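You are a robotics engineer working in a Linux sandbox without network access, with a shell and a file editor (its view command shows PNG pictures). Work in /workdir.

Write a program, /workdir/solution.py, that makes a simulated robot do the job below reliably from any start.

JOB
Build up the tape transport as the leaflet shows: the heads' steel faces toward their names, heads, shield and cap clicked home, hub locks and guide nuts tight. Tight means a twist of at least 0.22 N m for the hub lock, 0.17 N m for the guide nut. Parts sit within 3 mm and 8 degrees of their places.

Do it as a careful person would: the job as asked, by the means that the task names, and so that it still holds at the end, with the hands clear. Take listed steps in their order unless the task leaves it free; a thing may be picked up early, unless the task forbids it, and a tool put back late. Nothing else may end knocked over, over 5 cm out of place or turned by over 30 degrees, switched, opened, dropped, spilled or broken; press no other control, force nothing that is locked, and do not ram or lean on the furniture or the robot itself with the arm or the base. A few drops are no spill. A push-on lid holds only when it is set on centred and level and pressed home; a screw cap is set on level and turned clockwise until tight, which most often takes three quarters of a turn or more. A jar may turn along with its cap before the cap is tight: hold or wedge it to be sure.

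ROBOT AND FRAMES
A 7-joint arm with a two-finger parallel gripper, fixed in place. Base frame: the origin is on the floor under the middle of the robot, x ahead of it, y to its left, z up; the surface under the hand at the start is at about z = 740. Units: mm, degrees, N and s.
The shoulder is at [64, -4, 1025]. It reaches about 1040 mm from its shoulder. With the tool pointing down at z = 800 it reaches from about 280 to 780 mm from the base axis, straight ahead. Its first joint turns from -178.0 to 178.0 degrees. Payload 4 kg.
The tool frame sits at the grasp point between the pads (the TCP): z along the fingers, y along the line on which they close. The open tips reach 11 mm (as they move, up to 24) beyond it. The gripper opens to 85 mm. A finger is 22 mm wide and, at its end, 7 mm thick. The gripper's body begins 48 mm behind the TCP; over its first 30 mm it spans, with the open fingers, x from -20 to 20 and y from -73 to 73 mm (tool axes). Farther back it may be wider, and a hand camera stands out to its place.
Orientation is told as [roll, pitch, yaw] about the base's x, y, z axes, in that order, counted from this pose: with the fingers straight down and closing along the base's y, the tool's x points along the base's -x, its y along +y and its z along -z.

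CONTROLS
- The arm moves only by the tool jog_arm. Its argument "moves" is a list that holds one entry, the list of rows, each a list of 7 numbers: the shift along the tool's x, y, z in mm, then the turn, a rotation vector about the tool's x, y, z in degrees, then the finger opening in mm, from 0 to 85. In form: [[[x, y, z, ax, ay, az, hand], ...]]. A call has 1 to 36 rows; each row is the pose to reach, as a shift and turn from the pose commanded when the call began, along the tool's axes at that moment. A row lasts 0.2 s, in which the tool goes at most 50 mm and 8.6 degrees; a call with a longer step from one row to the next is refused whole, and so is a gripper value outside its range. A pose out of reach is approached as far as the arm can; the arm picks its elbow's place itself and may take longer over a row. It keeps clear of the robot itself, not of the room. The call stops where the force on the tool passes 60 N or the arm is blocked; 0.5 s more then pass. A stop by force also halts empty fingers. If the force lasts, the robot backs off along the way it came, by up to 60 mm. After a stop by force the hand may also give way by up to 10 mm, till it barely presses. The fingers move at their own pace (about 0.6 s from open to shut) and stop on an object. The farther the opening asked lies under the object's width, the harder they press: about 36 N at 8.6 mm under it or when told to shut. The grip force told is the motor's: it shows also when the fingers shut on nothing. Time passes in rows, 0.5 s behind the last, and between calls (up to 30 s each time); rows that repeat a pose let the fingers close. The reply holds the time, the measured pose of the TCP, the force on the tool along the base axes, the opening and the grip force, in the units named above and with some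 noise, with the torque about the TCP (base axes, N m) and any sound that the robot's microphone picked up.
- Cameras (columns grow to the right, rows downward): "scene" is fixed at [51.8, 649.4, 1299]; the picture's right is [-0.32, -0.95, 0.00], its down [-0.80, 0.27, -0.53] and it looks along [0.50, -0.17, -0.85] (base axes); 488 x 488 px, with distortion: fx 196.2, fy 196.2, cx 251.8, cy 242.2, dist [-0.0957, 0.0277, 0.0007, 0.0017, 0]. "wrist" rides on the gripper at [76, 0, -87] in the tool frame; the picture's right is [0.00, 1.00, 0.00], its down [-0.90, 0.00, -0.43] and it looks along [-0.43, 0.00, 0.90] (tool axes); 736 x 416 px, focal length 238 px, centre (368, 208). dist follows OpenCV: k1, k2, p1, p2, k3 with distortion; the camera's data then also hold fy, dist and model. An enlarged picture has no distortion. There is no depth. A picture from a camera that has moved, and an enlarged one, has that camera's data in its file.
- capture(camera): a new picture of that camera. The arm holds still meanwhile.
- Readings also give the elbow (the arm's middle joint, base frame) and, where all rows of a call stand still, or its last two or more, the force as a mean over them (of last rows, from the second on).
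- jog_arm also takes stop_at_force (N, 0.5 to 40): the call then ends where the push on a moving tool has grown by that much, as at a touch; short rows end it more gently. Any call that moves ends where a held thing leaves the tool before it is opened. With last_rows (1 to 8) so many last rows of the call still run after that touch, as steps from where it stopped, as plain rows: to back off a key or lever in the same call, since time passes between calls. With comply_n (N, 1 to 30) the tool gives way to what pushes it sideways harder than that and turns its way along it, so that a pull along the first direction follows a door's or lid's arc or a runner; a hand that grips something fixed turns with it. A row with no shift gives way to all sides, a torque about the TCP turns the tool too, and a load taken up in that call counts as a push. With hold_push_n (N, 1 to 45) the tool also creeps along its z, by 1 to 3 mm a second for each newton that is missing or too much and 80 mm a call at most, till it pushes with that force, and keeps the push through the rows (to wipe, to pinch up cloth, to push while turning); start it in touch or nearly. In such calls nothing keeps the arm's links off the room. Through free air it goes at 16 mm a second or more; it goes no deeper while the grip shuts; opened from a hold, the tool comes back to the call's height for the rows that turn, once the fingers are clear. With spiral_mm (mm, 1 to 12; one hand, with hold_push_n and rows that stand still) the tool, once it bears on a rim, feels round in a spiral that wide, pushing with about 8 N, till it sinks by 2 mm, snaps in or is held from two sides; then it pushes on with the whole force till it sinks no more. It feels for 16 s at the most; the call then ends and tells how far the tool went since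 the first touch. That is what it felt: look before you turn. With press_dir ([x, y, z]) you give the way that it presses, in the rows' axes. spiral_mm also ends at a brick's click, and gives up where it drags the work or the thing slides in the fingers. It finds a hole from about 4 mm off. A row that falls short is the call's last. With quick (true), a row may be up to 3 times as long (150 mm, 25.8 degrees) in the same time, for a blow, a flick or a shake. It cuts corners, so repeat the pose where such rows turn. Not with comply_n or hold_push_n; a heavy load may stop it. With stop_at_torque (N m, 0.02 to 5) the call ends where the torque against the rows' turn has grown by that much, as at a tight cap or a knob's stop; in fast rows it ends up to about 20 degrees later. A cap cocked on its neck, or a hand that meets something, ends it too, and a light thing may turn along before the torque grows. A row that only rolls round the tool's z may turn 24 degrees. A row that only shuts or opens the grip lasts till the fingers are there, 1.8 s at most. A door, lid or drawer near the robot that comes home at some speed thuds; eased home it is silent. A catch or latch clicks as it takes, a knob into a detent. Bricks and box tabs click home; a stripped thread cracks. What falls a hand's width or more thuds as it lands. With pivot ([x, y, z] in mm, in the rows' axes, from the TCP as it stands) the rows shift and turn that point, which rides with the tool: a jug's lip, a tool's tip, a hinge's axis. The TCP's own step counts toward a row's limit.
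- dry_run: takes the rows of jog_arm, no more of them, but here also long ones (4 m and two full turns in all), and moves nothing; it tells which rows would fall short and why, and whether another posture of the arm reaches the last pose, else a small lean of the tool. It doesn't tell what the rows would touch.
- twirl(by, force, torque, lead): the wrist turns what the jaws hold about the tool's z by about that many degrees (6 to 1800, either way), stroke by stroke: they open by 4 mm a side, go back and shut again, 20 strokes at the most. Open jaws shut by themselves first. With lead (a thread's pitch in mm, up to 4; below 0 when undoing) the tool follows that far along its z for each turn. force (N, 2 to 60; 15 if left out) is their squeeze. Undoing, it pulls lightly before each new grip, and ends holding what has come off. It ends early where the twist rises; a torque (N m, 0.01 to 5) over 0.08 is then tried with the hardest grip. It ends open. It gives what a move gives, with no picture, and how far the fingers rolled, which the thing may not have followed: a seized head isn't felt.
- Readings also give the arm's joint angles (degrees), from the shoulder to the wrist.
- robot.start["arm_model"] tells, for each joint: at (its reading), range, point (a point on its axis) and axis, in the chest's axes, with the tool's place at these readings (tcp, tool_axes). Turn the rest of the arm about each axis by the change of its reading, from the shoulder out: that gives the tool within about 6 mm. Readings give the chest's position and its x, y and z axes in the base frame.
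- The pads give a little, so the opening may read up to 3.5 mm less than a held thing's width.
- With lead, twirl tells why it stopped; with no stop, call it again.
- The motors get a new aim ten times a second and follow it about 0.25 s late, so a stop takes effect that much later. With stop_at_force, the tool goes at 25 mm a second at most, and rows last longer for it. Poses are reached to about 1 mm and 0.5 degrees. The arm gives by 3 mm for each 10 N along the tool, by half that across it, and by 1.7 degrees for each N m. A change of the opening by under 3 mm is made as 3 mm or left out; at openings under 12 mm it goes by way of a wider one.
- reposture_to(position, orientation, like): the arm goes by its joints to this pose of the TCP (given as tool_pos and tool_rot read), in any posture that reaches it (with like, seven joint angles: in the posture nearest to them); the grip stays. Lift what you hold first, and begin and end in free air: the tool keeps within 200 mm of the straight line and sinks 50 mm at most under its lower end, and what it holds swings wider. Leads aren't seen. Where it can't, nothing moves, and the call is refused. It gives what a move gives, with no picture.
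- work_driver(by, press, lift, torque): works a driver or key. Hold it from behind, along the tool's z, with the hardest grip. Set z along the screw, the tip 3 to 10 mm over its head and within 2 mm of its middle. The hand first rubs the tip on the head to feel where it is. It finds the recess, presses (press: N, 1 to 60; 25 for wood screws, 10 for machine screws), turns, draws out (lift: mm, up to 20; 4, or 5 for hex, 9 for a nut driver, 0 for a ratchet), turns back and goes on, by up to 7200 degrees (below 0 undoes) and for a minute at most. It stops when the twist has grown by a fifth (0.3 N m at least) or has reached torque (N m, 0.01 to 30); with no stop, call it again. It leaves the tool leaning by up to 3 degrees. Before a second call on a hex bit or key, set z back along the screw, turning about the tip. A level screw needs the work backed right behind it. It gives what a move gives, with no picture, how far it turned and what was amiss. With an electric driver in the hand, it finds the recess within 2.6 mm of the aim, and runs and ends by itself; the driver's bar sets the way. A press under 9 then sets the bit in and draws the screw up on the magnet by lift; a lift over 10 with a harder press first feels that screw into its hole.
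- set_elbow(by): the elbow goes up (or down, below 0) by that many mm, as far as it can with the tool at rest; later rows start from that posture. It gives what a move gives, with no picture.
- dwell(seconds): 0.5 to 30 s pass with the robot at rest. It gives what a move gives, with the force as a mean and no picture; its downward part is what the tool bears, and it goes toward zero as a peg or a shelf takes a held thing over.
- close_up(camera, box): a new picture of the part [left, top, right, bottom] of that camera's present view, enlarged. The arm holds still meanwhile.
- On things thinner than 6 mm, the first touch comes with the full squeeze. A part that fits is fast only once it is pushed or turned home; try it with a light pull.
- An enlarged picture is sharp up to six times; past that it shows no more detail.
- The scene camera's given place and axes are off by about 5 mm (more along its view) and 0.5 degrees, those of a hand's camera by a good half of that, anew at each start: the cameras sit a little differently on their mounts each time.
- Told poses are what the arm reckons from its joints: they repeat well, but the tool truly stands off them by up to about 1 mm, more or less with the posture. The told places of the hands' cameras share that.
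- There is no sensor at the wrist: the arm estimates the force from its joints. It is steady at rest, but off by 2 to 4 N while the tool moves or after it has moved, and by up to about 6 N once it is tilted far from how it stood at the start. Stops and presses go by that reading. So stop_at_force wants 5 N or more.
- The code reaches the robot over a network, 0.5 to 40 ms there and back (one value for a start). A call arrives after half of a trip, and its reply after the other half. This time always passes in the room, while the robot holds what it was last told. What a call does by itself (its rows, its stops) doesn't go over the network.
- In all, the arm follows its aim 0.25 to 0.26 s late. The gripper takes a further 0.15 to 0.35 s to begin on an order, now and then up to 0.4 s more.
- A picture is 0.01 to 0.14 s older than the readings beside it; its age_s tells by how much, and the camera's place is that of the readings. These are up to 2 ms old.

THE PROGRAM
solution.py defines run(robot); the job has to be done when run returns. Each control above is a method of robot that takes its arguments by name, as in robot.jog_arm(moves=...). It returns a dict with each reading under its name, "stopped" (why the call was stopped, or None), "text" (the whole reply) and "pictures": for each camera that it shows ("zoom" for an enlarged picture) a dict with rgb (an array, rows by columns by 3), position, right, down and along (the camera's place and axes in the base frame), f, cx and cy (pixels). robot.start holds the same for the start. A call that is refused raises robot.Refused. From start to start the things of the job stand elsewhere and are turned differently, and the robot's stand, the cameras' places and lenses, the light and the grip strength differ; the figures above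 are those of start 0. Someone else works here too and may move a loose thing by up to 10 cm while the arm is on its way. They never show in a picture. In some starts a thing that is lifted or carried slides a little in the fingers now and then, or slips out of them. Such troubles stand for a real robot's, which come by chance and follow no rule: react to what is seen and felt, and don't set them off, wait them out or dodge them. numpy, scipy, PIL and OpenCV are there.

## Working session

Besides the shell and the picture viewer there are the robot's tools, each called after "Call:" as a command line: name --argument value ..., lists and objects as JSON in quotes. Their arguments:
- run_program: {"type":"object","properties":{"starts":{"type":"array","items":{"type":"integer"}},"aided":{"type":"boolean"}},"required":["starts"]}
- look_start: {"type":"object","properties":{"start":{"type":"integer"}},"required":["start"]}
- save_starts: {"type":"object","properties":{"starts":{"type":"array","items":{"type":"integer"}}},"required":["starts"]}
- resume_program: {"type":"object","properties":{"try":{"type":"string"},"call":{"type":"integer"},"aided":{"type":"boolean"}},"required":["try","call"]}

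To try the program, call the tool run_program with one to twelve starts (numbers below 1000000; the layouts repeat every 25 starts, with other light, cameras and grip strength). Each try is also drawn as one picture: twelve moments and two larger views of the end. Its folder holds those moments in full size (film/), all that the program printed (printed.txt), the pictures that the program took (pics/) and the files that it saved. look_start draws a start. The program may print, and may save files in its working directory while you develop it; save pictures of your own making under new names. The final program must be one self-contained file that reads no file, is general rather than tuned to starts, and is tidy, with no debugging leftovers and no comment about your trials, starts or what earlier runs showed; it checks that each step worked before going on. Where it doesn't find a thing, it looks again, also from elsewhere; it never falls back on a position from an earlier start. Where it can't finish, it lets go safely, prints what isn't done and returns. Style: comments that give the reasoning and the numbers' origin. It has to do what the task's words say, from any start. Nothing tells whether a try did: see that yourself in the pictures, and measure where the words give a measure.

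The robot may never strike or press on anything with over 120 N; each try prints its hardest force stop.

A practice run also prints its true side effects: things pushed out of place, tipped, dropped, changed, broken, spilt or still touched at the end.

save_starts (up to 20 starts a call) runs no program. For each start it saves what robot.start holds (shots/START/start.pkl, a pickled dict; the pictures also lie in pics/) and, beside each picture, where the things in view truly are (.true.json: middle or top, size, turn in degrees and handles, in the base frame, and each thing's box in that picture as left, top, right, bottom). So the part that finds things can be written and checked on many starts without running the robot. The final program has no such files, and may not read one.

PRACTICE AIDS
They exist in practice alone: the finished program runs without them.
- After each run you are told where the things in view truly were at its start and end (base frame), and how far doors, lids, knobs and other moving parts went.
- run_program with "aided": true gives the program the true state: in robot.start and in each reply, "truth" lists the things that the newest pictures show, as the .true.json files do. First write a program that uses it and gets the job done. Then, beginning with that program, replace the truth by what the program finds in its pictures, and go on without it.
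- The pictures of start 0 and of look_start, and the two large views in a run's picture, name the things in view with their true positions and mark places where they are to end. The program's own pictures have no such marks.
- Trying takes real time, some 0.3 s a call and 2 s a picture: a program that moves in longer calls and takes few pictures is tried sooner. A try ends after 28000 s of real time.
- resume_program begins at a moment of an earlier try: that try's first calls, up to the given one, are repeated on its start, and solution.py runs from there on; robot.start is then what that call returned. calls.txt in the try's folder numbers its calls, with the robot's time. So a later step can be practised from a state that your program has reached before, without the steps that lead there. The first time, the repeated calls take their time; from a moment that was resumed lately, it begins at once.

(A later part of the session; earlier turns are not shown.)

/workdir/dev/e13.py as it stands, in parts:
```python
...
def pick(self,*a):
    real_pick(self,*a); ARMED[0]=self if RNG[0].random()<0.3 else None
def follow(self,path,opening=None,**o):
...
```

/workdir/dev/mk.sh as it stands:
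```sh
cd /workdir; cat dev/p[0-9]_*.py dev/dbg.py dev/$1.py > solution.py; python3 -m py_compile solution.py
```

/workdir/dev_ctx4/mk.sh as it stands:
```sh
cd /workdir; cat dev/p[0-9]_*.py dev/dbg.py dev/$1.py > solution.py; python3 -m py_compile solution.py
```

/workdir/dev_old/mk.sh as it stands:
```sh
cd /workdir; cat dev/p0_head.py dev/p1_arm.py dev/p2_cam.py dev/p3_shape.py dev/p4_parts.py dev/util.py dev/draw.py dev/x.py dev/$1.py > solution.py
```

```bash
cd /workdir && cat dev/p7*.py dev/p8*.py
```

```text
# What is known before a fit, as spreads along and about three axes (mm, radians). They are set about ten
# times tighter than the true doubt, as the many points of one edge don't err independently.
LEVEL = (30, 30, 0.01, 1e-5, 1e-5, 0.1)                # the mat: anywhere, but flat on the table
RESTING = (3, 3, 0.02, 0.002, 0.002, 0.05)             # on the ground: free to slide and turn there
STANDING = (0.3, 0.3, 0.03, 0.0002, 0.0002, 0.002)     # the deck or the rack, since it was last measured
SEATED = (0.3, 0.3, 1, 0.02, 0.02, 0.02)               # on a post: free to slide along it
GRIPPED = (1, 0.1, 0.02, 0.001, 0.01, 0.002)           # between the pads, in the tool's axes
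SLID = (3, 0.1, 0.5, 0.001, 0.05, 0.002)               # the same, once it has slid there


def outward(point):
    return unit(np.asarray(point) * (1, 1, 0))


def hanging(ahead, lean=0.0, roll=0.0):
    """Tool axes with the fingers down and the camera on the side `ahead`, leaning that way and rolled."""
    return turn(np.cross(ahead, UP), lean) @ np.c_[ahead, np.cross(ahead, UP), -UP] @ turn(UP, roll)


class Bench:
    """The arm, its camera and what is known of the things on the table."""

    def __init__(self, robot):
        self.robot, self.arm = robot, Arm(robot)
        self.lens = View(robot.start["pictures"]["wrist"])
        self.camera = inv(self.arm.pose) @ self.lens.told          # its told place in the tool frame
        self.mount, self.white = np.eye(4), np.ones(3)
        self.things = []
        self.held = self.hold = None                               # the thing in the hand, and its pose there
        self.deck = self.mat = self.leaflet = None
        self.mistaken = []                                         # finds that a close look did not bear out
        self.dropped = set()                                       # kinds that may have fallen onto the deck
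        self.asides = itertools.cycle((0, -40, 40))                # angles of joint 1 at which the arm may wait
        self.snags = []                                            # tool poses with which a part could not be taken

    def relief(self, without=None, margin=2):
        return Relief([thing for thing in self.things if thing is not without and thing is not self.held], margin)

    def covers(self, without=None):
        return [(thing.shape, thing.pose) for thing in self.things
                if thing not in (without, self.held, self.mat)]

    def outline(self, opening):
        """Points on the hand at this opening, or on the hand and what it holds."""
        if self.held:
            return np.vstack([apply(self.hold, self.held.shape.points[::4]), hand_points(round(self.arm.width))])
        return hand_points(round(opening))

    def travel(self, T, opening=None, least_rise=0.0):
        """Goes to a pose by the lowest way that keeps the hand and what it holds clear of everything."""
        arm = self.arm
        opening = arm.opening if opening is None else min(opening, 85.0)
        points, relief = self.outline(max(arm.width, opening)), self.relief(margin=10)
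        for last in (False, False, True):          # rows that fell short may have done so only on the way
            if last or arm.tangled():
                arm.untangle()
            for rise, drop in sorted(itertools.product((0, 30, 70, 120, 200), repeat=2), key=sum):
                up, over, down = arm.route(T, max(rise, least_rise), drop)
                if relief.clears(np.array([up[-1], *over[::6], down[0]]), points, 14).all():
                    break
            if arm.follow(paced(up + over + down) + [T, T], opening):
                DEBUG('joints', arm)
                return arm.lift_elbow()
            if arm.reply["stopped"] and "robot's body" not in arm.reply["stopped"]:
                reason = f"the {self.held.kind.name} slipped out" if "left the tool" in arm.reply["stopped"] else "the hand was stopped"
                raise Setback(reason, arm.pose[:3, 3])
        arm.kin.barred.append(arm.kin.wrist(T))
        raise Setback("a pose was out of reach")

    def picture(self, point=None, half=None):
        """A picture from the wrist: the whole view, or enlarged to `half` mm to each side of a point."""
        if point is None:
            shot = self.robot.capture(camera="wrist")["pictures"]["wrist"]
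        else:
            local = apply(inv(self.arm.pose @ self.camera @ self.mount), point)
            size = np.array(self.lens.rgb.shape[1::-1])
            side = size / size[0] * np.clip(half * self.lens.f / max(local[2], 1), size[0] / 12, size[0] / 2)
            middle = np.clip(local[:2] / max(local[2], 1) * self.lens.f + self.lens.centre, side, size - side)
            box = [round(v) for v in (*(middle - side), *(middle + side))]
            shot = self.robot.close_up(camera="wrist", box=box)["pictures"]["zoom"]
        view = View(shot, self.mount, self.white)
        # The camera's told place strays from the tool's by half a millimetre with the posture, and
        # moves go by the tool's. The picture's axes are told more finely, though.
        self.arm.pose = frame(view.told[:3, :3] @ self.camera[:3, :3].T, self.arm.pose[:3, 3])
        view.told = self.arm.pose @ self.camera
        view.pose = view.told @ self.mount
        view.covers = [(hand_shape(round(self.arm.width)), self.arm.pose)]
        if self.held:
            view.covers.append((self.held.shape, self.arm.pose @ self.hold))
        return view

    def stance(self, R, point, distance):
        """The tool pose with axes R that has a point straight ahead of the camera."""
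        return frame(R, point - R @ apply(self.camera, distance * UP))

    def overview(self, mat):
        """Pictures of the whole work area from 42 cm above it, at twice the camera's plain scale."""
        views = []
        for x, y, lean in ((-340, -70, 8), (-340, 60, 21), (0, 60, 21), (0, -70, 8), (360, -70, 8), (360, 60, 21)):
            R = hanging(mat[:3, 1], lean)
            tools = frame(R, apply(mat, [(share * x, y, 420) for share in (1, 0.85, 0.6)]) - R @ self.camera[:3, 3])
            self.travel(tools[np.argmin(self.arm.kin.strain(tools) + (0, 0.5, 3))], 85)
            ahead = self.arm.pose @ self.camera
            views.append(self.picture(apply(ahead, (0.1 * x, -120, 420)), 325))
            if (x, y) == (0, 60):
                wide = self.picture()
        return views, wide

    def survey(self):
        """Finds the fixed things, and with the deck as a target, how the camera sits on the hand."""
        if self.arm.reply is not self.robot.start:       # looking again: the arm goes out of the scene camera's way
            self.travel(self.arm.kin.poses(np.array([[next(self.asides), 15, 0, 85, 0, 80, 0]]))[0])
        score, mat = find_mat(View(self.robot.capture(camera="scene")["pictures"]["scene"]))
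        if score < 0.25:                                 # about 0.6 with the mat in plain view
            raise Setback("the mat was not found")
        views, wide = self.overview(mat)
        table = apply(mat, [(x, y, TABLE_TOP - MAT_TOP) for x in (*range(-560, -460, 10), *range(460, 560, 10))
                            for y in range(-120, 200, 10)]).reshape(20, -1, 3)
        greys = np.vstack([view.plan(view.rgb, table)[view.sees(table)] for view in views]) + 1.0
        self.white = np.median(greys / greys.mean(1, keepdims=True), 0)
        for view in views:
            view.white = self.white
        score, deck = identify(DECK, views, mat[:3, 3], 120, count=3)
        if score < 0.3:
            raise Setback("the deck was not found")
        self.deck, self.mat = Thing(DECK, deck), Thing(MAT, mat)
        self.leaflet = Thing(LEAFLET, find_leaflet([wide], mat, [(DECK.shape, deck)]))
        self.things = [self.mat, self.deck, self.leaflet]
        close = []
        for lean, roll, distance in ((0, 140, 300), (25, 60, 220), (-12, 0, 240), (25, -60, 220), (0, -140, 300), (0, -70, 200)):
            tools = np.array([self.stance(hanging(outward(deck[:3, 3]), lean + more, roll), deck[:3, 3], distance)
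                              for more in (0, 10, -10, 20, -20)])
            self.travel(tools[np.argmin(self.arm.kin.strain(tools) + (0, 0.3, 0.3, 0.8, 0.8))])
            close.append(self.picture(deck[:3, 3], 200))
        deck, mount = fit_mount(DECK.shape, deck, views + close, self.mount, (8, 6, 4, 3, 2, 1.2))
        height = DECK_TOP - (MAT_TOP - TABLE_TOP) / 2 * (angle(deck[:3, 2], UP) > 0.7)      # tilted: two feet off the mat
        self.deck.pose, self.mount = fit_mount(DECK.shape, deck, views + close, mount, (1.2, 0.8, 0.5), height)
        for view in views:
            view.pose = view.told @ self.mount
        # The scene picture leaves the mat up to 25 mm off, and other things' edges run beside its own.
        mats = [fit_pose(MAT.shape, mat @ shift(x, y), views, (14, 9, 5, 3, 1.5), self.covers(), (mat, mat, LEVEL))
                for x, y in itertools.product(range(-24, 25, 12), repeat=2)]
        self.mat.pose = max(mats, key=lambda pose: edge_support(MAT.shape, pose, views, self.covers(), slack=1.5))
        DEBUG('survey', self, views, close, wide)
        if edge_support(DECK.shape, self.deck.pose, close) < 0.4:
            raise Setback("the pictures of the deck did not agree")
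        self.take_stock(views)

    def ground(self, points):
        """The points, set down on the deck, the mat or the table."""
        z = np.full(points.shape[:-1], TABLE_TOP)
        for thing in (self.mat, self.deck):
            for box in thing.shape.boxes:
                local = apply(inv(thing.pose), np.concatenate([points[..., :2], z[..., None]], -1))
                inside = ((local[..., :2] > box[[0, 2]]) & (local[..., :2] < box[[1, 3]])).all(-1)
                z = z + inside * np.maximum(box[5] - local[..., 2], 0)
        return np.concatenate([points[..., :2], z[..., None]], -1)

    def footings(self, kind, point, without=None):
        """Where a part may rest near a point: on the ground, or if it fell, at any height of what stands there."""
        spot = self.ground(point)
        top = self.relief(without).height(level_grid(spot, 3, 7)).max() if kind in self.dropped else 0
        return [spot + rise * UP for rise in np.arange(0, max(top - spot[2], 1), 12)]

    def rested(self, shape, pose, doubt=4):
        """A pose freed of the errors in lean (degrees) and height (mm) that the pictures leave."""
        flat = unit(np.where(np.abs(pose[2, :3]) < math.radians(doubt), 0, pose[2, :3]))
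        R = swing(pose[:3, :3] @ flat, UP) @ pose[:3, :3]
        pose = frame(R, apply(pose, shape.middle) - R @ shape.middle)
        points = apply(pose, shape.points)
        gap = (points[:, 2] - self.ground(points)[:, 2]).min() - 0.2
        return shift(z=-gap) @ pose if gap < doubt else pose

    def room_for(self, thing):
        """Whether a thing would share no room with a known one, nor with the foot of a post."""
        posts = np.c_[DECK.shape.rounds[:, :2], DECK.shape.rounds[:, 3] + 3]
        return (thing.shape.distance(apply(inv(thing.pose) @ self.deck.pose, posts)).min() > -2
                and not any(thing.overlaps(other) for other in self.things if other not in (self.mat, self.held)))

    def lacking(self, kind):
        return STOCK[kind] - sum(thing.kind is kind for thing in self.things)

    def take_stock(self, views):
        """Looks in these pictures for the things whose places are not known: large ones first, doubtful ones last."""
        grid = self.ground(apply(self.mat.pose, level_grid((10, 50, 0), Chart.CELL, 290, 126)))
        doubtful = []
        for on_deck, rise, kinds in ((False, 8, STOCK), (True, 8, self.dropped), (True, 42, self.dropped)):
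            if not any(map(self.lacking, kinds)):
                continue
            chart = Chart(views, grid + rise * UP, (grid[..., 2] > MAT_TOP + 10) == on_deck)
            for kind in filter(self.lacking, kinds):
                for spot in chart.spots(kind, self.lacking(kind) + 5, self.covers()):
                    score, pose = max((identify(kind, views, footing, max(12, 0.5 * kind.shape.size), self.covers(), 3)
                                       for footing in self.footings(kind, spot)), key=lambda found: found[0])
                    DEBUG('cand', kind, (score, pose))
                    thing = Thing(kind, self.rested(kind.shape, pose), score)
                    if apply(inv(self.mat.pose), thing.middle)[1] < TABLE_FRONT or not self.room_for(thing):
                        continue
                    if all(other.kind is not kind or np.linalg.norm(other.middle - thing.middle) > 15 or score > 1.2 * other.score
                           for other in self.mistaken):
                        (self.things if score > kind.sure and not on_deck else doubtful).append(thing)
                    if not self.lacking(kind):
                        break
        for thing in sorted(doubtful, key=lambda thing: thing.kind.sure - thing.score):
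            if thing.score > 0.5 * thing.kind.sure and self.lacking(thing.kind) and self.room_for(thing):
                self.things.append(thing)


# Costs in planning. A lean of 35 degrees in taking, or of 25 in putting down, counts 1.
REGRASP = 3.0         # putting a part down and taking it anew
RIGHTING = 5.0        # the least that it takes to turn a lying part upright: a lean of 45 degrees at both ends


def lean_of(tools):
    return np.degrees(np.arccos(np.clip(-tools[..., 2, 2], -1, 1)))


class Goal:
    """Poses in which a part may be put down, with a cost each; `seats` is None for the bare mat."""

    def __init__(self, poses, costs=0.0, seats=None):
        self.poses, self.costs = np.array(poses).reshape(-1, 4, 4), costs
        self.seats = seats or [None] * len(self.poses)


class Planner(Bench):
    """Chooses how to take a part so that it can also be put where it has to go."""

    def base_of(self, seat):
        return next(thing for thing in self.things if thing.kind is seat.base)

    def seat_pose(self, seat):
        return self.base_of(seat).pose @ seat.pose

    def seat_goal(self, seats):
        """A part that may slide the last bit can be let go a little early where the fingers lack room."""
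        options = [(self.seat_pose(seat) @ shift(z=early) @ alike, 0.25 * early, seat) for seat in seats
                   for alike in seat.kind.alike if alike[2, 2] > 0
                   for early in ((0,) if seat.torque or seat.depth < 12 else (0, 3, 7))]
        poses, costs, seats = zip(*options) if options else ((), (), ())
        return Goal(poses, np.array(costs), seats)

    def free_spots(self, thing):
        """The most open places on the mat that the hand reaches from straight above, with a cost each."""
        cell = 4.0
        grid = apply(self.mat.pose, level_grid(0, cell, 106, 36))
        free = np.pad(self.relief(thing).height(grid) < MAT_TOP + 1, 1)
        room = cv2.distanceTransform(free.astype(np.uint8), cv2.DIST_L2, 5)[1:-1, 1:-1] * cell - thing.shape.size
        radius = np.hypot(grid[..., 0], grid[..., 1])
        cost = ((60 - room).clip(0) / 30) ** 2 + (np.abs(radius - 590) / 130) ** 4 + np.linalg.norm(grid - thing.middle, axis=2) / 700
        cost[(room < 3) | (radius > 760)] = np.inf
        spots = []
        while len(spots) < 8 and np.isfinite(cost.min()):
            spots.append((grid.reshape(-1, 3)[cost.argmin()], cost.min()))
            cost[np.linalg.norm(grid - spots[-1][0], axis=2) < 45] = np.inf
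        return spots

    def mat_goal(self, thing, turns):
        poses, costs = [], []
        for (spot, cost), R in itertools.product(self.free_spots(thing), turns):
            poses.append(frame(R, spot - R @ thing.shape.middle * (1, 1, 0) - (thing.shape.points @ R[2]).min() * UP))
            costs.append(cost)
        return Goal(poses, np.array(costs))

    def upright_goal(self, thing):
        """A head stands only in a free slot of the rack, any other part on the mat."""
        if thing.kind not in HEADS:
            return self.mat_goal(thing, spins(UP, np.arange(0, 360, 15)))
        slots = [Seat(thing.kind, xy, 10, 17, base=RACK, yaw=yaw) for xy in SLOTS for yaw in (0, 180) if not self.lacking(RACK)]
        relief, footprint = self.relief(thing), thing.shape.points * (1.3, 1.3, 0)
        return self.seat_goal([slot for slot in slots if relief.clears(self.seat_pose(slot)[None], footprint, -2)[0]])

    def lying_goal(self, thing, seat):
        """On its side on the mat; each pose also bears the cost of righting the part from there."""
        sides = [turn(X, 90) @ turn(UP, spin) for spin in range(0, 360, 90)]
        goal = self.mat_goal(thing, spun(sides, 20))
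        relief, onward = self.relief(thing), np.full(len(goal.poses), 30.0)
        after = [(0.0, self.seat_goal([seat])), (REGRASP, self.upright_goal(thing))]
        for (thickness, grasps, costs), (detour, then) in itertools.product(grasp_families(thing.kind), after):
            if np.isfinite(self.placing(then, grasps[0])).any():
                taking = self.effort(goal.poses @ grasps[0], 35)
                for grasp, cost in zip(grasps[::2], costs[::2]):
                    put = self.landing(relief, then, grasp, thickness, 20) if (taking + detour + cost < onward).any() else None
                    if put is not None:
                        total = taking + detour + cost + put[0]
                        better = np.flatnonzero(total < onward)
                        better = better[relief.clears(goal.poses[better] @ grasp, hand_points(round(thickness + 15)), 2)]
                        onward[better] = total[better]
        goal.costs = goal.costs + np.where(onward < 30, onward - RIGHTING, np.inf)
        return goal

    def goals(self, thing, seat):
        """The seat, and places where the part can be taken anew, each with the least cost of that detour."""
        yield 0.0, lambda: self.seat_goal([seat])
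        yield REGRASP, lambda: self.upright_goal(thing)
        if thing.shape.size < 30:
            yield REGRASP + RIGHTING, lambda: self.lying_goal(thing, seat)

    def effort(self, tools, easy_lean):
        """A cost for tool poses at the work: it grows with their lean and as the closing line leaves the level."""
        lean, skew = lean_of(tools), np.degrees(np.arcsin(np.abs(tools[:, 2, 1]).clip(0, 1)))
        cost = np.where((lean > 68) | (skew > 42), np.inf, (lean / easy_lean) ** 2 + (skew / 15) ** 2)
        for T in self.snags:
            cost += 6 * (np.linalg.norm(tools[:, :3, 3] - T[:3, 3], axis=1) < 25) * (np.abs(tools[:, :3, 1] @ T[:3, 1]) > 0.9)
        able = np.isfinite(cost)
        if able.any():
            cost[able] += self.arm.kin.strain(tools[able])
        return cost

    def cheapest(self, relief, tools, costs, widths, limit=np.inf):
        """The number of the cheapest pose that leaves the hand room at these openings, or None."""
        order = np.argsort(costs)[:np.sum(costs < limit)]
        for batch in np.split(order, [3, 12, 40]):
            for width in widths:
                batch = batch[relief.clears(tools[batch], hand_points(round(width)), 1.2)]
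            if len(batch):
                return batch[0]
        return None

    def placing(self, goal, grasp):
        """The costs of a goal's poses for a part held with this grasp."""
        return goal.costs + self.effort(goal.poses @ grasp, 25)

    def landing(self, relief, goal, grasp, thickness, limit):
        """The best of a goal's poses for a part held with this grasp, as (cost, pose, seat), or None."""
        costs = self.placing(goal, grasp)
        j = self.cheapest(relief, goal.poses @ grasp, costs, (thickness + 7, thickness), limit)
        return None if j is None else (costs[j], goal.poses[j], goal.seats[j])

    def plan(self, thing, seat):
        """The best way to move a part on: (its pose, grasp, thickness, opening) and (new pose, seat or None)."""
        relief, starts = self.relief(thing), thing.pose @ thing.kind.alike
        families = [(family, self.effort(starts @ family[1][0], 35)) for family in grasp_families(thing.kind)]
        best, found = 45.0, None
        for detour, make_goal in self.goals(thing, seat):
            if detour >= best:
                break
            goal = make_goal()
            ranked = [(taking.min(), self.placing(goal, family[1][0]).min(initial=np.inf), family, taking)
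                      for family, taking in families if taking.min() < best]
            for least_take, least_put, (thickness, grasps, costs), taking in sorted(ranked, key=lambda item: item[0] + item[1]):
                for (grasp, cost), (play, tight) in itertools.product(zip(grasps, costs), ((15, 0.0), (7, 1.5))):
                    left = best - detour - cost - tight
                    if least_take + least_put < left:
                        i = self.cheapest(relief, starts @ grasp, taking, (thickness + play, thickness), left - least_put)
                        put = None if i is None else self.landing(relief, goal, grasp, thickness, left - taking[i])
                        if put is not None:
                            best = best - left + taking[i] + put[0]
                            found = (starts[i], grasp, thickness, thickness + play), put[1:]
        DEBUG('plan', thing, best, found)
        if found is None:
            self.snags.append(frame(turn(X, 90), thing.middle))
            raise Setback(f"no way was found to take the {thing.kind.name}")
        return found
```

```bash
cd /workdir && cat dev/p9*.py dev/dbg.py dev/e9.py
```

```text
class Finder(Planner):
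    """Keeps track of the things: looks at them from close by, and searches for those that have moved."""

    def loose(self, kind=None):
        return [thing for thing in self.things if thing.kind.grips and thing is not self.held
                and kind in (None, thing.kind) and not (thing.seat and thing.seat.base is DECK)]

    def look_around(self, point, half, without=None, distance=190, earlier=()):
        """Two enlarged pictures of a point, from directions well apart, also from those of earlier ones."""
        turns = [hanging(outward(point), lean, roll) for lean in (-15, 0, 15, 30, 45) for roll in range(-135, 136, 45)]
        tools = np.array([self.stance(R, point, distance + more) for more in (0, 80) for R in turns])
        eyes, rolls = (tools @ self.camera)[:, :3, 3], self.arm.kin.joints(tools)[:, 6]
        sights = unit(eyes - point)
        costs = self.arm.kin.strain(tools) + np.repeat((0, 1.5), len(turns)) + ((1 - sights[:, 2]) / 0.25) ** 2
        costs[~self.relief(margin=10).clears(tools, self.outline(85), 20)] = np.inf
        for shape, pose in self.covers(without):
            costs += 6 * shape.hides(apply(inv(pose), point), apply(inv(pose), eyes))
        views = []
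        for _ in range(2):
            again = sum(10 * np.exp((sights @ unit(view.pose[:3, 3] - point) - 1) / 0.09) for view in (*earlier, *views))
            best = np.argmin(costs + again + np.abs(rolls - self.arm.reply["joint angles"][6]) / 150)
            if np.isinf(costs[best]):
                raise Setback("a place could not be looked at")
            self.travel(tools[best], None if self.held else 85)
            views.append(self.picture(point, half))
        return views

    def review(self, views, without=None):
        """Corrects the poses of the loose things that two of these pictures show, and forgets those that are gone."""
        for thing in self.loose():
            covers, points = self.covers(thing), apply(thing.pose, thing.shape.points[::10])
            showing = [view for view in views if view.sees(points, covers).mean() > 0.8]
            if thing is not without and not thing.seat and len(showing) > 1:
                pose = settle(thing.shape, thing.pose, showing, covers, reach=4)
                score = judge(thing.kind, pose, showing, covers)
                DEBUG('review', thing.kind.name, round(score, 2), round(thing.score, 2), (pose - thing.pose)[:3, 3])
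                if score > 0.8 * thing.kind.sure:
                    thing.pose = self.rested(thing.shape, pose)
                elif score < 0.4 * thing.kind.sure:
                    self.things.remove(thing)

    def rank(self, thing, views):
        """The ways in which a part may lie at its place, as (score, pose), best first."""
        kind, shape, covers = thing.kind, thing.shape, self.covers(thing)
        starts = [guess for footing in self.footings(kind, thing.middle, thing)
                  for guess in guesses(kind, views, footing, 16, covers, 4 if kind.round else 10)]
        free = [settle(shape, guess, views, covers) for guess in (thing.pose, *starts)]
        ranked = [(0.85 * judge(kind, pose, views, covers), pose) for pose in free]
        for pose in [self.rested(shape, pose) for pose in free] + [self.rested(shape, pose, 15) for pose in free[:2]]:
            pose = fit_pose(shape, pose, views, (2, 1.2, 0.6), covers, (pose, np.eye(4), RESTING))
            ranked.append((judge(kind, pose, views, covers), pose))
        return sorted(ranked, key=lambda found: -found[0])

    def inspect(self, thing):
        """Finds a loose part's pose from close by, from more and more sides until no other pose comes near it."""
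        kind, views = thing.kind, []
        for _ in range(3):
            views += self.look_around(thing.middle, thing.shape.size + 60, thing, earlier=views)
            self.review(views[-2:], thing)
            (score, pose), *others = self.rank(thing, views)
            rival = max((other for other, T in others if min(apart(T, U)[1] for U in pose @ kind.alike) > 25), default=0)
            DEBUG('inspect', thing, score, pose, views, self, rival)
            if score < 0.5 * kind.sure or score > max(1.25 * rival, 0.85 * kind.sure):
                break
        twins = [other for other in self.things if other.kind is kind and other is not thing]
        if score < 0.7 * kind.sure or any(np.linalg.norm(other.middle - apply(pose, thing.shape.middle)) < 5 for other in twins):
            self.things.remove(thing)
            self.mistaken.append(thing)
            raise Setback(f"the {kind.name} is not where it was", thing.middle)
        thing.pose, thing.score = pose, score

    def search(self, place=None):
        """Looks for the things whose places are not known: round a place, or over the whole table."""
        views = self.overview(self.mat.pose)[0] if place is None else self.look_around(self.ground(place), 190, distance=300)
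        self.review(views)
        self.take_stock(views)
        DEBUG('search', self, views)

    def choose(self, seat):
        """The loose part of the right kind that lies nearest to its seat; those that gave trouble come last."""
        ring = [(-250, 0), (250, 0), (0, -150), (0, 170), (-380, -120), (380, -120), (-420, 140), (420, 140), (-560, 0), (560, 0)]
        for place in (None, *apply(self.mat.pose, [(x, y, 0) for x, y in ring])):
            if not self.loose(seat.kind) and (place is None or np.hypot(*place[:2]) < 1000):
                self.search(place)
        if not self.loose(seat.kind):
            self.mistaken.clear()
            raise Setback(f"no {seat.kind.name} was found", weight=5)
        return min(self.loose(seat.kind), key=lambda thing: np.linalg.norm(thing.middle - self.seat_pose(seat)[:3, 3])
                   + 1000 * sum(np.linalg.norm(thing.middle - T[:3, 3]) < 45 for T in self.snags))

    def locate(self, base, views, guess=None):
        """Measures where the deck or the rack stands, and tells whether that worked; what sits on it goes along."""
        covers, guess = self.covers(base), base.pose if guess is None else guess
        slides = (0,) if base is self.deck else range(-18, 19, 6)       # the rack's long edges fit anywhere along it
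        poses = [fit_pose(base.shape, T, views, (3, 2, 1.2, 0.8, 0.5), covers, (T, T, STANDING))
                 for T in (guess @ shift(x) for x in slides)]
        score, pose = max(((edge_support(base.shape, T, views, covers, least=0.03), T) for T in poses), key=lambda found: found[0])
        DEBUG('locate', base, score, pose, views, covers, self)
        if score > 0.4:
            for thing in self.things:
                if thing.seat and thing.seat.base is base.kind:
                    thing.pose = pose @ inv(base.pose) @ thing.pose
            base.pose = pose
        return score > 0.4

    def find_again(self, base):
        """Looks for the deck or the rack from high above."""
        views = self.look_around(base.middle, base.shape.size + 80, base, distance=340)
        if not self.locate(base, views):
            _, guess = identify(base.kind, views, np.r_[base.middle[:2], MAT_TOP], 120, count=3)
            if not self.locate(base, views, guess):
                raise Setback(f"the {base.kind.name} was not found")

    def height_on(self, thing, seat):
        """How far above its seat the camera finds a part."""
        home, covers, found = self.seat_pose(seat), self.covers(thing), []
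        views = self.look_around(thing.middle, 1.5 * thing.shape.size + 30, thing)
        for height in np.arange(0, seat.depth + 3, 3):
            guess = home @ shift(z=height)
            pose = fit_pose(thing.shape, guess, views, (2, 1.2, 0.7), covers, (guess, guess, SEATED))
            found.append((edge_support(thing.shape, pose, views, covers, slack=0.7), pose))
        score, pose = max(found, key=lambda item: item[0])
        DEBUG('verify', thing, score, home, pose, views, self, [round(s, 2) for s, _ in found])
        x, y, height = apply(inv(home), pose[:3, 3])
        if not thing.fast and (score < 0.45 or math.hypot(x, y) > 3.5):       # about 0.75 if it is there, 0.2 if not
            thing.seat = None          # it most likely lies close by, and is looked for there first
            self.dropped.add(thing.kind)
            raise Setback(f"the {thing.kind.name} is not on its seat")
        thing.pose = home @ shift(z=height * (height > 1.5))
        return height


class Fitter(Finder):
    """Takes the parts and fits them, and checks each step by camera and by feel."""

    thickness = 0.0        # the opening read with the part in the hand

    def slipped(self):
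        return self.arm.width < self.thickness - 4

    def close_in(self, T, axis):
        """Friction leaves the tool about 0.4 mm beside its aim; where it is more, a nudge takes that out."""
        arm = self.arm
        if not arm.follow(line(arm.aim, T, 12) + [T]):
            raise Setback("the hand was stopped on its way down", T[:3, 3])
        for _ in range(3):
            miss = T[:3, 3] - arm.pose[:3, 3]
            if np.linalg.norm(np.cross(miss, axis)) < 0.5:
                break
            aim = frame(p=0.7 * miss) @ arm.aim
            arm.follow([along(axis, 2, aim), aim, aim])
        DEBUG('close', T, self)

    def descend(self, tool):
        """Brings the open fingers down round a part, feeling for anything in their way."""
        arm = self.arm
        for force in (8, 12):          # the second try rules out a stop by the force reading's own drift
            if arm.pose[2, 3] < tool[2, 3] + 23 or arm.move(shift(z=22) @ tool, 10, stop_at_force=force):
                arm.move(frame(p=(tool - arm.pose)[:3, 3]) @ arm.aim, 2.5, stop_at_force=force)
            DEBUG('down', tool, self)
            if apart(arm.pose, tool)[0] < 2.5:
                return
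        self.snags.append(tool)
        raise Setback("the fingers met something", tool[:3, 3])

    def pick(self, thing, start, grasp, thickness, opening):
        arm, covers, name = self.arm, self.covers(thing), thing.kind.name
        self.travel(shift(z=40) @ start @ grasp, opening)
        view = self.picture(thing.middle, 1.8 * thing.shape.size + 8)
        pose = fit_pose(thing.shape, start, [view], (2.5, 1.5, 0.9, 0.5), covers, (start, np.eye(4), RESTING))
        score = judge(thing.kind, pose, [view], covers)
        DEBUG('last', thing, score, start, pose, view, self)
        if score < 0.45 * thing.score or apart(pose, start)[0] > 3.5:
            self.snags.append(start @ grasp)
            raise Setback(f"the {name} has moved")
        tool = frame(p=(pose - start)[:3, 3]) @ start @ grasp
        self.descend(tool)
        arm.grip(max(thickness - 9, 0))
        DEBUG('grip', thickness, self)
        if not -3.5 < arm.width - thickness < 2:
            arm.grip(opening)
            self.snags.append(tool)
            raise Setback(f"the {name} did not lie right between the fingers")
        x, _, z = apply(inv(arm.pose), tool[:3, 3])
        self.held, self.hold, self.thickness, thing.seat = thing, shift(x=x, z=z) @ inv(grasp), arm.width, None
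        arm.clicked = False
        arm.move(shift(z=25) @ arm.aim, 6)

    def check_hold(self, view):
        """Measures how the part lies between the pads, which fix all but its slide and turn along them."""
        thing, tool, covers = self.held, self.arm.pose, self.covers()
        known, _ = tool @ self.hold, view.covers.pop()
        middle = frame(p=apply(self.hold, thing.shape.middle))

        def fitted(guess, spreads):
            pose = fit_pose(thing.shape, guess, [view], (2.5, 1.5, 0.9, 0.5), covers, (guess, tool, spreads))
            return edge_support(thing.shape, pose, [view], covers), pose

        score, pose = fitted(known, GRIPPED)
        fits = [(score + 0.08, pose)]
        if score < 0.55 or apart(pose, known)[0] > 2.5:
            fits += [fitted(tool @ middle @ frame(turn(Y, pitch), (x, 0, 0)) @ inv(middle) @ self.hold, SLID)
                     for x in range(-9, 10, 3) for pitch in (-24, -12, 0, 12, 24)]
        if thing.kind in HEADS:
            fits.append(fitted(known @ frame(turn(UP, 180), (0, -2, 0)), GRIPPED))       # face and back mistaken
        score, pose = max(fits, key=lambda found: found[0])
        DEBUG('hold', thing, score, known, pose, view, self)
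        self.hold = inv(tool) @ pose
        view.covers.append((thing.shape, pose))

    def line_up(self, base, local, depth):
        """Brings the held part over its place on a base, measures both, and gives the tool's pose for that place."""
        arm = self.arm
        height = max(depth + 12, 62 - local[2, 3]) if base is self.deck else depth + 12       # the posts are 52 mm high
        for found in (base is self.mat, True):
            hover = along(base.pose[:3, 2], height, base.pose @ local @ inv(self.hold))
            if not self.slipped():
                self.travel(hover, least_rise=max(0, hover[2, 3] - arm.aim[2, 3]))
            if self.slipped():
                raise Setback(f"the {self.held.kind.name} slipped out")
            view = self.picture(apply(arm.pose @ self.hold, self.held.shape.middle), 1.8 * self.held.shape.size + 10)
            self.check_hold(view)
            if base is self.mat or self.locate(base, [view, self.picture(apply(base.pose, local[:3, 3]), 190)]) or found:
                return base.pose @ local @ inv(self.hold)
            self.find_again(base)

    def put(self, pose, seat):
        """Lowers the held part to a pose on a seat or on the mat, and lets go."""
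        arm, thing, base = self.arm, self.held, self.base_of(seat) if seat else self.mat
        local = inv(base.pose) @ pose
        depth = seat.mouth - local[2, 3] if seat else 0

        def left():
            return axis @ (arm.pose - tool)[:3, 3]

        def on_rim():
            return seat and not arm.clicked and not self.slipped() and left() > depth - seat.entry

        for blind in (False, True, True):
            tool, axis = self.line_up(base, local, depth), base.pose[:3, 2]
            near = along(axis, depth + 4, tool)
            if apart(arm.pose, near)[1] > 30 or not self.relief(margin=0).clears(near[None], hand_points(round(arm.width)), 0)[0]:
                raise Setback(f"the {thing.kind.name} has turned in the fingers")
            self.close_in(near, axis)
            for force in (7, 11):
                if left() > 1.5 and not self.slipped():
                    arm.move(along(axis, -left() - 1.5, arm.aim), 1.3, stop_at_force=force)
                    DEBUG('put', left(), tool, self)
            if not seat and left() > 4:
                raise Setback("something lies on the chosen spot", pose[:3, 3])
            if blind and on_rim():
                arm.feel(-axis, 16 if seat.click else 8)
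                DEBUG('put', left(), tool, self)
            beside = np.linalg.norm(np.cross((arm.pose - tool)[:3, 3], axis))
            if seat and seat.click and beside < 4.5 and not self.slipped() and (blind or not on_rim()):
                arm.push(-axis, 36)        # push fits take up to 30 N
                DEBUG('put', left(), tool, self)
            if not on_rim():
                return self.let_go(seat)
        raise Setback(f"the {thing.kind.name} would not go onto its seat")

    def let_go(self, seat):
        arm, thing = self.arm, self.held
        thing.pose = self.seat_pose(seat) if seat else self.rested(thing.shape, arm.pose @ self.hold)
        thing.seat, thing.fast, self.held = seat, arm.clicked and seat is not None and seat.click, None
        arm.grip(self.thickness + 8)
        arm.move(shift(z=30 + (seat.depth if seat else 0)) @ arm.aim, 10)

    def set_down(self):
        """Lays the held part on an open spot of the mat, the way it hangs in the hand."""
        thing = self.held
        goal = self.mat_goal(thing, spins(UP, range(0, 360, 30)) @ (self.arm.pose @ self.hold)[:3, :3])
        for gap in (0, 4, 10, 20):        # the fingertips may stand out below it
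            put = self.landing(self.relief(thing), Goal(shift(z=gap) @ goal.poses, goal.costs), inv(self.hold), self.thickness, 99)
            if put is not None:
                return self.put(*put[1:])
        raise Setback(f"no spot was found for the {thing.kind.name}")

    def bring(self, seat):
        """Gets a part onto its seat, by way of the mat or the rack where it has to be taken anew."""
        for _ in range(4):
            thing = self.choose(seat)
            if thing.seat:
                self.height_on(thing, thing.seat)
            else:
                self.inspect(thing)
            taking, putting = self.plan(thing, seat)
            self.pick(thing, *taking)
            self.put(*putting)
            if thing.seat is seat:
                return thing
        raise Setback(f"the {seat.kind.name} could not be turned the right way")

    def straddle(self, thing, seat, tips, opening):
        """Brings the fingertips to a height over a seat, with the tool along its post."""
        local = seat.pose @ shift(z=tips + reach_of(opening)) @ frame(spins(UP, range(0, 360, 15)) @ FLIP)
        tools = self.deck.pose @ local
        best = self.cheapest(self.relief(thing, margin=1), tools, self.effort(tools, 25), [opening])
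        if best is None:
            raise Setback(f"there is no room for the hand at the {thing.kind.name}")
        self.travel(shift(z=35) @ tools[best], opening)
        self.locate(self.deck, [self.picture(thing.middle, 190)])
        self.descend(self.deck.pose @ local[best])

    def screw(self, thing, seat, height):
        """Turns a part down its thread until the twist rises; each call gives it two and a half turns."""
        self.straddle(thing, seat, height + 3.5, thing.kind.grips[0][3] + 12)
        for _ in range(3):
            stopped = self.arm.note(self.robot.twirl(by=1800, force=20, torque=seat.torque, lead=seat.pitch))["stopped"]
            DEBUG('screw', seat, self)
            if stopped:
                break
        thing.fast = "torque" in (stopped or "")
        self.arm.move(shift(z=35) @ self.arm.aim, 10)

    def push_home(self, thing, seat, height):
        """Pushes on a part's top with the fingertips, to both sides of its post; tells whether it is home then."""
        arm, home, top = self.arm, self.seat_pose(seat), thing.shape.points[:, 2].max()
        self.straddle(thing, seat, height + top + 5, 12)
        arm.clicked = False
        arm.push(-home[:3, 2], 36 if seat.click else 12)
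        left = apply(inv(home) @ arm.pose, reach_of(12) * UP)[2] - top
        DEBUG('pushed', left, self.arm.clicked)
        thing.fast = arm.clicked if seat.click else left < 1.5
        arm.move(shift(z=30 + seat.depth) @ arm.aim, 10)
        return thing.fast

    def fit(self, seat):
        """One step of the leaflet: done when the camera, the click or the twist says so."""
        thing = next((thing for thing in self.things if thing.seat is seat), None) or self.bring(seat)
        for doubt in (2.5, 2.5, 4):        # the camera may be 2 mm out; a second stop by torque outweighs that
            height = self.height_on(thing, seat)
            if seat.torque:
                if thing.fast and height < doubt:
                    return
                self.screw(thing, seat, height)
            elif thing.fast or (height < 1.5 and not seat.click) or self.push_home(thing, seat, height):
                return
        if not seat.torque:
            thing.seat = None          # it is taken off and put on anew
        raise Setback(f"the {thing.kind.name} did not go home")

    def recover(self, place):
        """Gets the hand free after a setback, and looks at the place where it happened."""
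        arm = self.arm
        if self.held and self.slipped():
            thing, place = self.held, apply(arm.pose @ self.hold, self.held.shape.middle)
            seat = next(seat for seat in STEPS if not any(other.seat is seat for other in self.things))
            if seat.kind is thing.kind and np.hypot(*apply(inv(self.seat_pose(seat)), place)[:2]) < 8:
                return self.let_go(seat)         # it may have dropped onto its post
            self.things.remove(thing)
            self.dropped.add(thing.kind)
            self.held = None
        arm.move(arm.raised(arm.aim, 30), 10)
        if place is not None and self.deck:
            self.search(place)
        if self.held:
            self.set_down()

    def persist(self, step, *args):
        """Begins a step again after each setback, up to 20 times; tells whether it got done."""
        place, setbacks = None, 0
        while setbacks < 20:
            try:
                if setbacks:
                    self.recover(place)
                step(*args)
                self.dropped.clear()
                DEBUG('done', self)
                return True
            except (Setback, self.robot.Refused) as trouble:
                print("Setback:", trouble)
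                DEBUG('setback', trouble, self)
                place = getattr(trouble, "place", None)
                setbacks += getattr(trouble, "weight", 1)
        return False

    def withdraw(self):
        """Puts down whatever is still in the hand, and lifts the hand clear."""
        if self.held:
            self.persist(self.recover, None)
        self.arm.move(self.arm.raised(self.arm.aim, max(1020 - self.arm.aim[2, 3], 1)))


def run(robot):
    fitter, steps = Fitter(robot), list(STEPS)
    if fitter.persist(fitter.survey):
        while steps and fitter.persist(fitter.fit, steps[0]):
            steps.pop(0)
    fitter.withdraw()
    print("Not fitted: " + ", ".join(seat.kind.name for seat in steps) if steps else "All parts are fitted.")


import pickle, time as _time, os
np.set_printoptions(precision=2,suppress=True,linewidth=200)
LOG=open('log.txt','a'); NCALL=[0]; NIM=[0]
def log(*a): print(*a,file=LOG,flush=True)
def vec(T): return np.r_[T[:3,3],Rotation.from_matrix(T[:3,:3]).as_rotvec(degrees=True)]
def pack(v): return dict(rgb=cv2.imencode('.png',v.rgb)[1],f=v.f,fy=v.fy,cx=v.centre[0],cy=v.centre[1],position=v.told[:3,3],right=v.told[:3,0],down=v.told[:3,1],along=v.told[:3,2],hand=v.covers[0][1],w=v.covers[0][0].boxes[1,2]*2)
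def draw(view,items,covers=()):
    im=view.rgb[:,:,::-1].copy()
    for shape,pose in items:
        f=match_edges(shape,pose,view,0.9,covers)
        if f is None: continue
        px=view.project(f[0]); q=f[3]*np.exp(-(f[2]/np.maximum(0.6*f[4],1))**2)
        for p,c in zip(px,q): cv2.circle(im,(int(p[0]*8),int(p[1]*8)),10,(0,255,0) if c>0.35 else (255,0,255),-1,cv2.LINE_AA,3)
    return im
def shot(tag,views,items,covers=(),**data):
    NIM[0]+=1; name=f'd{NIM[0]:03d}_{tag}'
    cv2.imwrite(name+'.jpg',np.hstack([cv2.resize(draw(v,items,covers),(736,416)) for v in views]))
    pickle.dump(dict(views=[pack(v) for v in views],**data),open(name+'.pkl','wb'))
    return name
def state(b):
    return dict(mount=b.mount,white=b.white,things=[(t.kind.name,t.pose,t.score,STEPS.index(t.seat) if t.seat in STEPS else None) for t in b.things],held=b.things.index(b.held) if b.held in b.things else None,hold=b.hold,thickness=getattr(b,'thickness',None),aim=b.arm.aim,opening=b.arm.opening)
def brief(b):
    r=b.arm.reply; return f"t={r['time']:.0f} call={NCALL[0]} F={np.array(r['force'])} w={r['grip_width']} {(r['stopped'] or '')[:75]}"
def extra(r):
    return ' | '.join(l for l in r['text'].split('\n') if not any(l.startswith(k) for k in ('time','tool_','force','torque','grip','joint','elbow','chest','mean','stopped')))[:400]
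def DEBUG(tag,*a):
    if tag=='survey':
        b,views,close,wide=a; log('deck',vec(b.deck.pose),'mount',vec(b.mount),f'{edge_support(DECK.shape,b.deck.pose,close):.2f}',brief(b))
        shot('survey',views,[(DECK.shape,b.deck.pose)],state=state(b))
    elif tag=='plan':
        th,best,found=a
        if found: (s,g,t,o),(p,seat)=found; log('  plan',f'c={best:.1f} lean {lean_of(s@g):.0f}/{lean_of(p@g):.0f} t={t} open={o}','to',seat.base.name if seat else 'mat','hold',vec(inv(g)))
    elif tag=='inspect':
        th,score,pose,views,b,rival=a; log(th.kind.name,'inspect',len(views),f'{score:.2f} rival {rival:.2f} (was {th.score:.2f})',vec(pose)[:3],'moved',(apply(pose,th.shape.middle)-th.middle),'up',pose[2,:3],shot('inspect',views,[(th.shape,pose)],state=state(b),kind=th.kind.name,pose=pose),brief(b))
    elif tag=='last':
        th,score,start,pose,view,b=a; log('  last',f'{score:.2f}/{edge_support(th.shape,pose,[view],b.covers(th)):.2f}',(pose-start)[:3,3],shot('last',[view],[(th.shape,pose)],state=state(b),kind=th.kind.name,pose=pose,known=start))
    elif tag=='down':
        tool,b=a; log('  down',vec(inv(tool)@b.arm.pose),brief(b))
    elif tag=='grip':
        t,b=a; log('  grip',t,brief(b),b.arm.reply['gripper_force'])
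    elif tag=='close':
        T,b=a; log('  close',(b.arm.pose-T)[:3,3],vec(inv(T)@b.arm.pose)[3:])
    elif tag=='hold':
        th,score,known,pose,view,b=a; t=b.arm.pose; log('  hold',f'{score:.2f}',(pose-known)[:3,3]@t[:3,:3],Rotation.from_matrix(pose[:3,:3]@known[:3,:3].T).as_rotvec(degrees=True)@t[:3,:3],shot('hold',[view],[(th.shape,pose)],state=state(b),kind=th.kind.name,pose=pose,known=known),brief(b))
    elif tag=='locate':
        base,score,pose,views,covers,b=a; log('  locate',f'{score:.2f}',vec(inv(base.pose)@pose),shot('locate',views,[(base.shape,pose)],covers,state=state(b),pose=pose))
    elif tag=='put':
        left,tool,b=a; log('  put left',f'{left:.1f}',(b.arm.pose-tool)[:3,3],brief(b),extra(b.arm.reply))
    elif tag=='screw':
        seat,b=a; log('  '+tag,vec(inv(b.seat_pose(seat))@b.arm.pose)[:3],brief(b),extra(b.arm.reply))
    elif tag=='push':
        arm,=a; log('  push',(arm.aim-arm.pose)[:3,3],arm.reply['force'],arm.clicked,arm.width)
    elif tag=='joints':
        arm,=a; q=arm.kin.joints(arm.pose[None])[0]
        if np.abs(q-arm.reply['joint angles']).max()>45 or arm.reply['joint angles'][5]<15 or apart(arm.pose,arm.aim)[0]>4: log('  JOINTS',q,arm.reply['joint angles'],apart(arm.pose,arm.aim))
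    elif tag=='setback':
        e,b=a; log('SETBACK',e,brief(b),b.arm.pose[:3,3],extra(b.arm.reply))
    elif tag=='search':
        b,views=a; log('  search; lacking',{k.name:b.lacking(k) for k in STOCK if b.lacking(k)},shot('search',views,[(t.shape,t.pose) for t in b.loose()],state=state(b)))
    elif tag=='verify':
        th,score,home,pose,views,b,all=a; log('  verify',f'{score:.2f}',vec(inv(home)@pose),np.array(all),shot('verify',views,[(th.shape,pose)],b.covers(th),state=state(b),kind=th.kind.name,pose=pose,known=home))
    elif tag=='done':
        b,=a; log('  DONE',brief(b),b.arm.reply['gripper_force'],_time.strftime('%H:%M:%S'),{k.name:b.lacking(k) for k in STOCK if b.lacking(k)}); pickle.dump(state(b),open(f'state{NCALL[0]}.pkl','wb'))
    elif tag!='cand': log('  '+tag,*a)
class Counted:
    def __init__(self,robot): self.r=robot; self.start=robot.start; self.Refused=robot.Refused
    def __getattr__(self,name):
        def call(**k):
            NCALL[0]+=1; return getattr(self.r,name)(**k)
        return call
def restore(robot,folder,call):
    call=int(call)
    st=int(folder.split('start')[1]); S=pickle.load(open(f'/workdir/runs/{folder}/state{call}.pkl','rb'))
    R=Counted(robot); now=robot.start; R.start=pickle.load(open(f'/workdir/runs/{folder}/start.pkl','rb')); NCALL[0]=call
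    pickle.dump(R.start,open('start.pkl','wb'))
    b=Fitter(R); b.mount,b.white=S['mount'],S['white']; K={k.name:k for k in (*STOCK,DECK,MAT,LEAFLET)}
    for name,pose,score,seat in S['things']:
        t=Thing(K[name],pose,score); t.seat=None if seat is None else STEPS[seat]; b.things.append(t)
    b.mat,b.deck,b.leaflet=b.things[:3]; b.arm.note(now,S['aim']); b.arm.opening=S['opening']
    return b
def fresh(robot):
    pickle.dump(robot.start,open('start.pkl','wb')); return Fitter(Counted(robot))
real_run=run
def run(robot):
    pickle.dump(robot.start,open('start.pkl','wb')); real_run(Counted(robot))
```

```bash
cd /workdir && (cat dev/e13.py; echo 'del STEPS[2:]') | sed 's/<0.3 else/<0.6 else/' > dev/e14.py && sh dev/mk.sh e14 && echo ok
```

```text
ok
```

Call:
run_program --starts '[35]'

```text
start 35: the program ran to its end; ended at 1052 s after 425 calls; force stops 0; side effects: none; picture: runs/050_start35/film.png
truly, at the start (base frame, mm): transport deck middle [389.0, 375.0, 794.0], turned -45.0 degrees; reel table middle [276.0, 622.0, 758.0], turned -45.0 degrees; hub adaptor middle [193.0, 705.0, 763.0], turned -45.0 degrees; guide flange middle [183.0, 489.0, 752.0], turned 52.0 degrees; guide flange middle [218.0, 570.0, 752.0], turned -41.0 degrees; guide sleeve middle [25.0, 605.0, 756.0], turned -154.0 degrees; reel table middle [690.0, 315.0, 756.0], turned 54.0 degrees; hub adaptor middle [774.0, 215.0, 762.0], turned 14.0 degrees; guide flange middle [563.0, 180.0, 752.0], turned 155.0 degrees; guide flange middle [668.0, -20.0, 744.0], turned -144.0 degrees; guide sleeve middle [549.0, 114.0, 756.0], turned -24.0 degrees; pinch roller middle [821.0, 117.0, 748.0], turned 19.0 degrees; hub lock middle [93.0, 653.0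, 756.0], turned -125.0 degrees; guide nut middle [141.0, 561.0, 754.0], turned 49.0 degrees; hub lock middle [629.0, 239.0, 756.0], turned 52.0 degrees; guide nut middle [625.0, 140.0, 754.0], turned -66.0 degrees
truly, at the end (base frame, mm): transport deck middle [389.0, 375.0, 794.0], turned -45.0 degrees; reel table middle [365.0, 492.0, 801.0], turned -86.0 degrees; hub adaptor middle [193.0, 705.0, 763.0], turned -45.0 degrees; guide flange middle [183.0, 489.0, 752.0], turned 52.0 degrees; guide flange middle [218.0, 570.0, 752.0], turned -41.0 degrees; guide sleeve middle [25.0, 605.0, 756.0], turned -154.0 degrees; reel table middle [549.0, 405.0, 791.0], turned 71.0 degrees; hub adaptor middle [774.0, 216.0, 762.0], turned 14.0 degrees; guide flange middle [563.0, 180.0, 752.0], turned 155.0 degrees; guide flange middle [668.0, -20.0, 744.0], turned -144.0 degrees; guide sleeve middle [549.0, 114.0, 756.0], turned -24.0 degrees; pinch roller middle [821.0, 117.0, 748.0], turned 19.0 degrees; hub lock middle [93.0, 653.0, 756.0], turned -125.0 degrees; guide nut middle [141.0, 561.0, 754.0], turned 49.0 degrees; hub lock middle [629.0, 239.0, 756.0], turned 52.0 degrees; guide nut middle [625.0, 140.0, 754.0], turned -66.0 degrees
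Setback: the reel table slipped out
Setback: the reel table is not on its seat
Setback: the reel table is not where it was
Setback: the reel table slipped out
Setback: the reel table is not on its seat
Setback: the reel table is not where it was
Setback: the reel table slipped out
Setback: the reel table is not on its seat
Setback: the reel table is not where it was
Setback: the reel table is not where it was
Setback: the reel table slipped out
Setback: the reel table is not on its seat
Setback: the reel table is not where it was
Setback: the reel table slipped out
Setback: the reel table is not on its seat
Setback: the reel table is not where it was
Setback: the reel table is not where it was
Setback: the reel table is not where it was
Setback: the reel table is not where it was
Setback: no reel table was found
Setback: the reel table is not where it was
Setback: the reel table is not where it was
Not fitted: reel table
```

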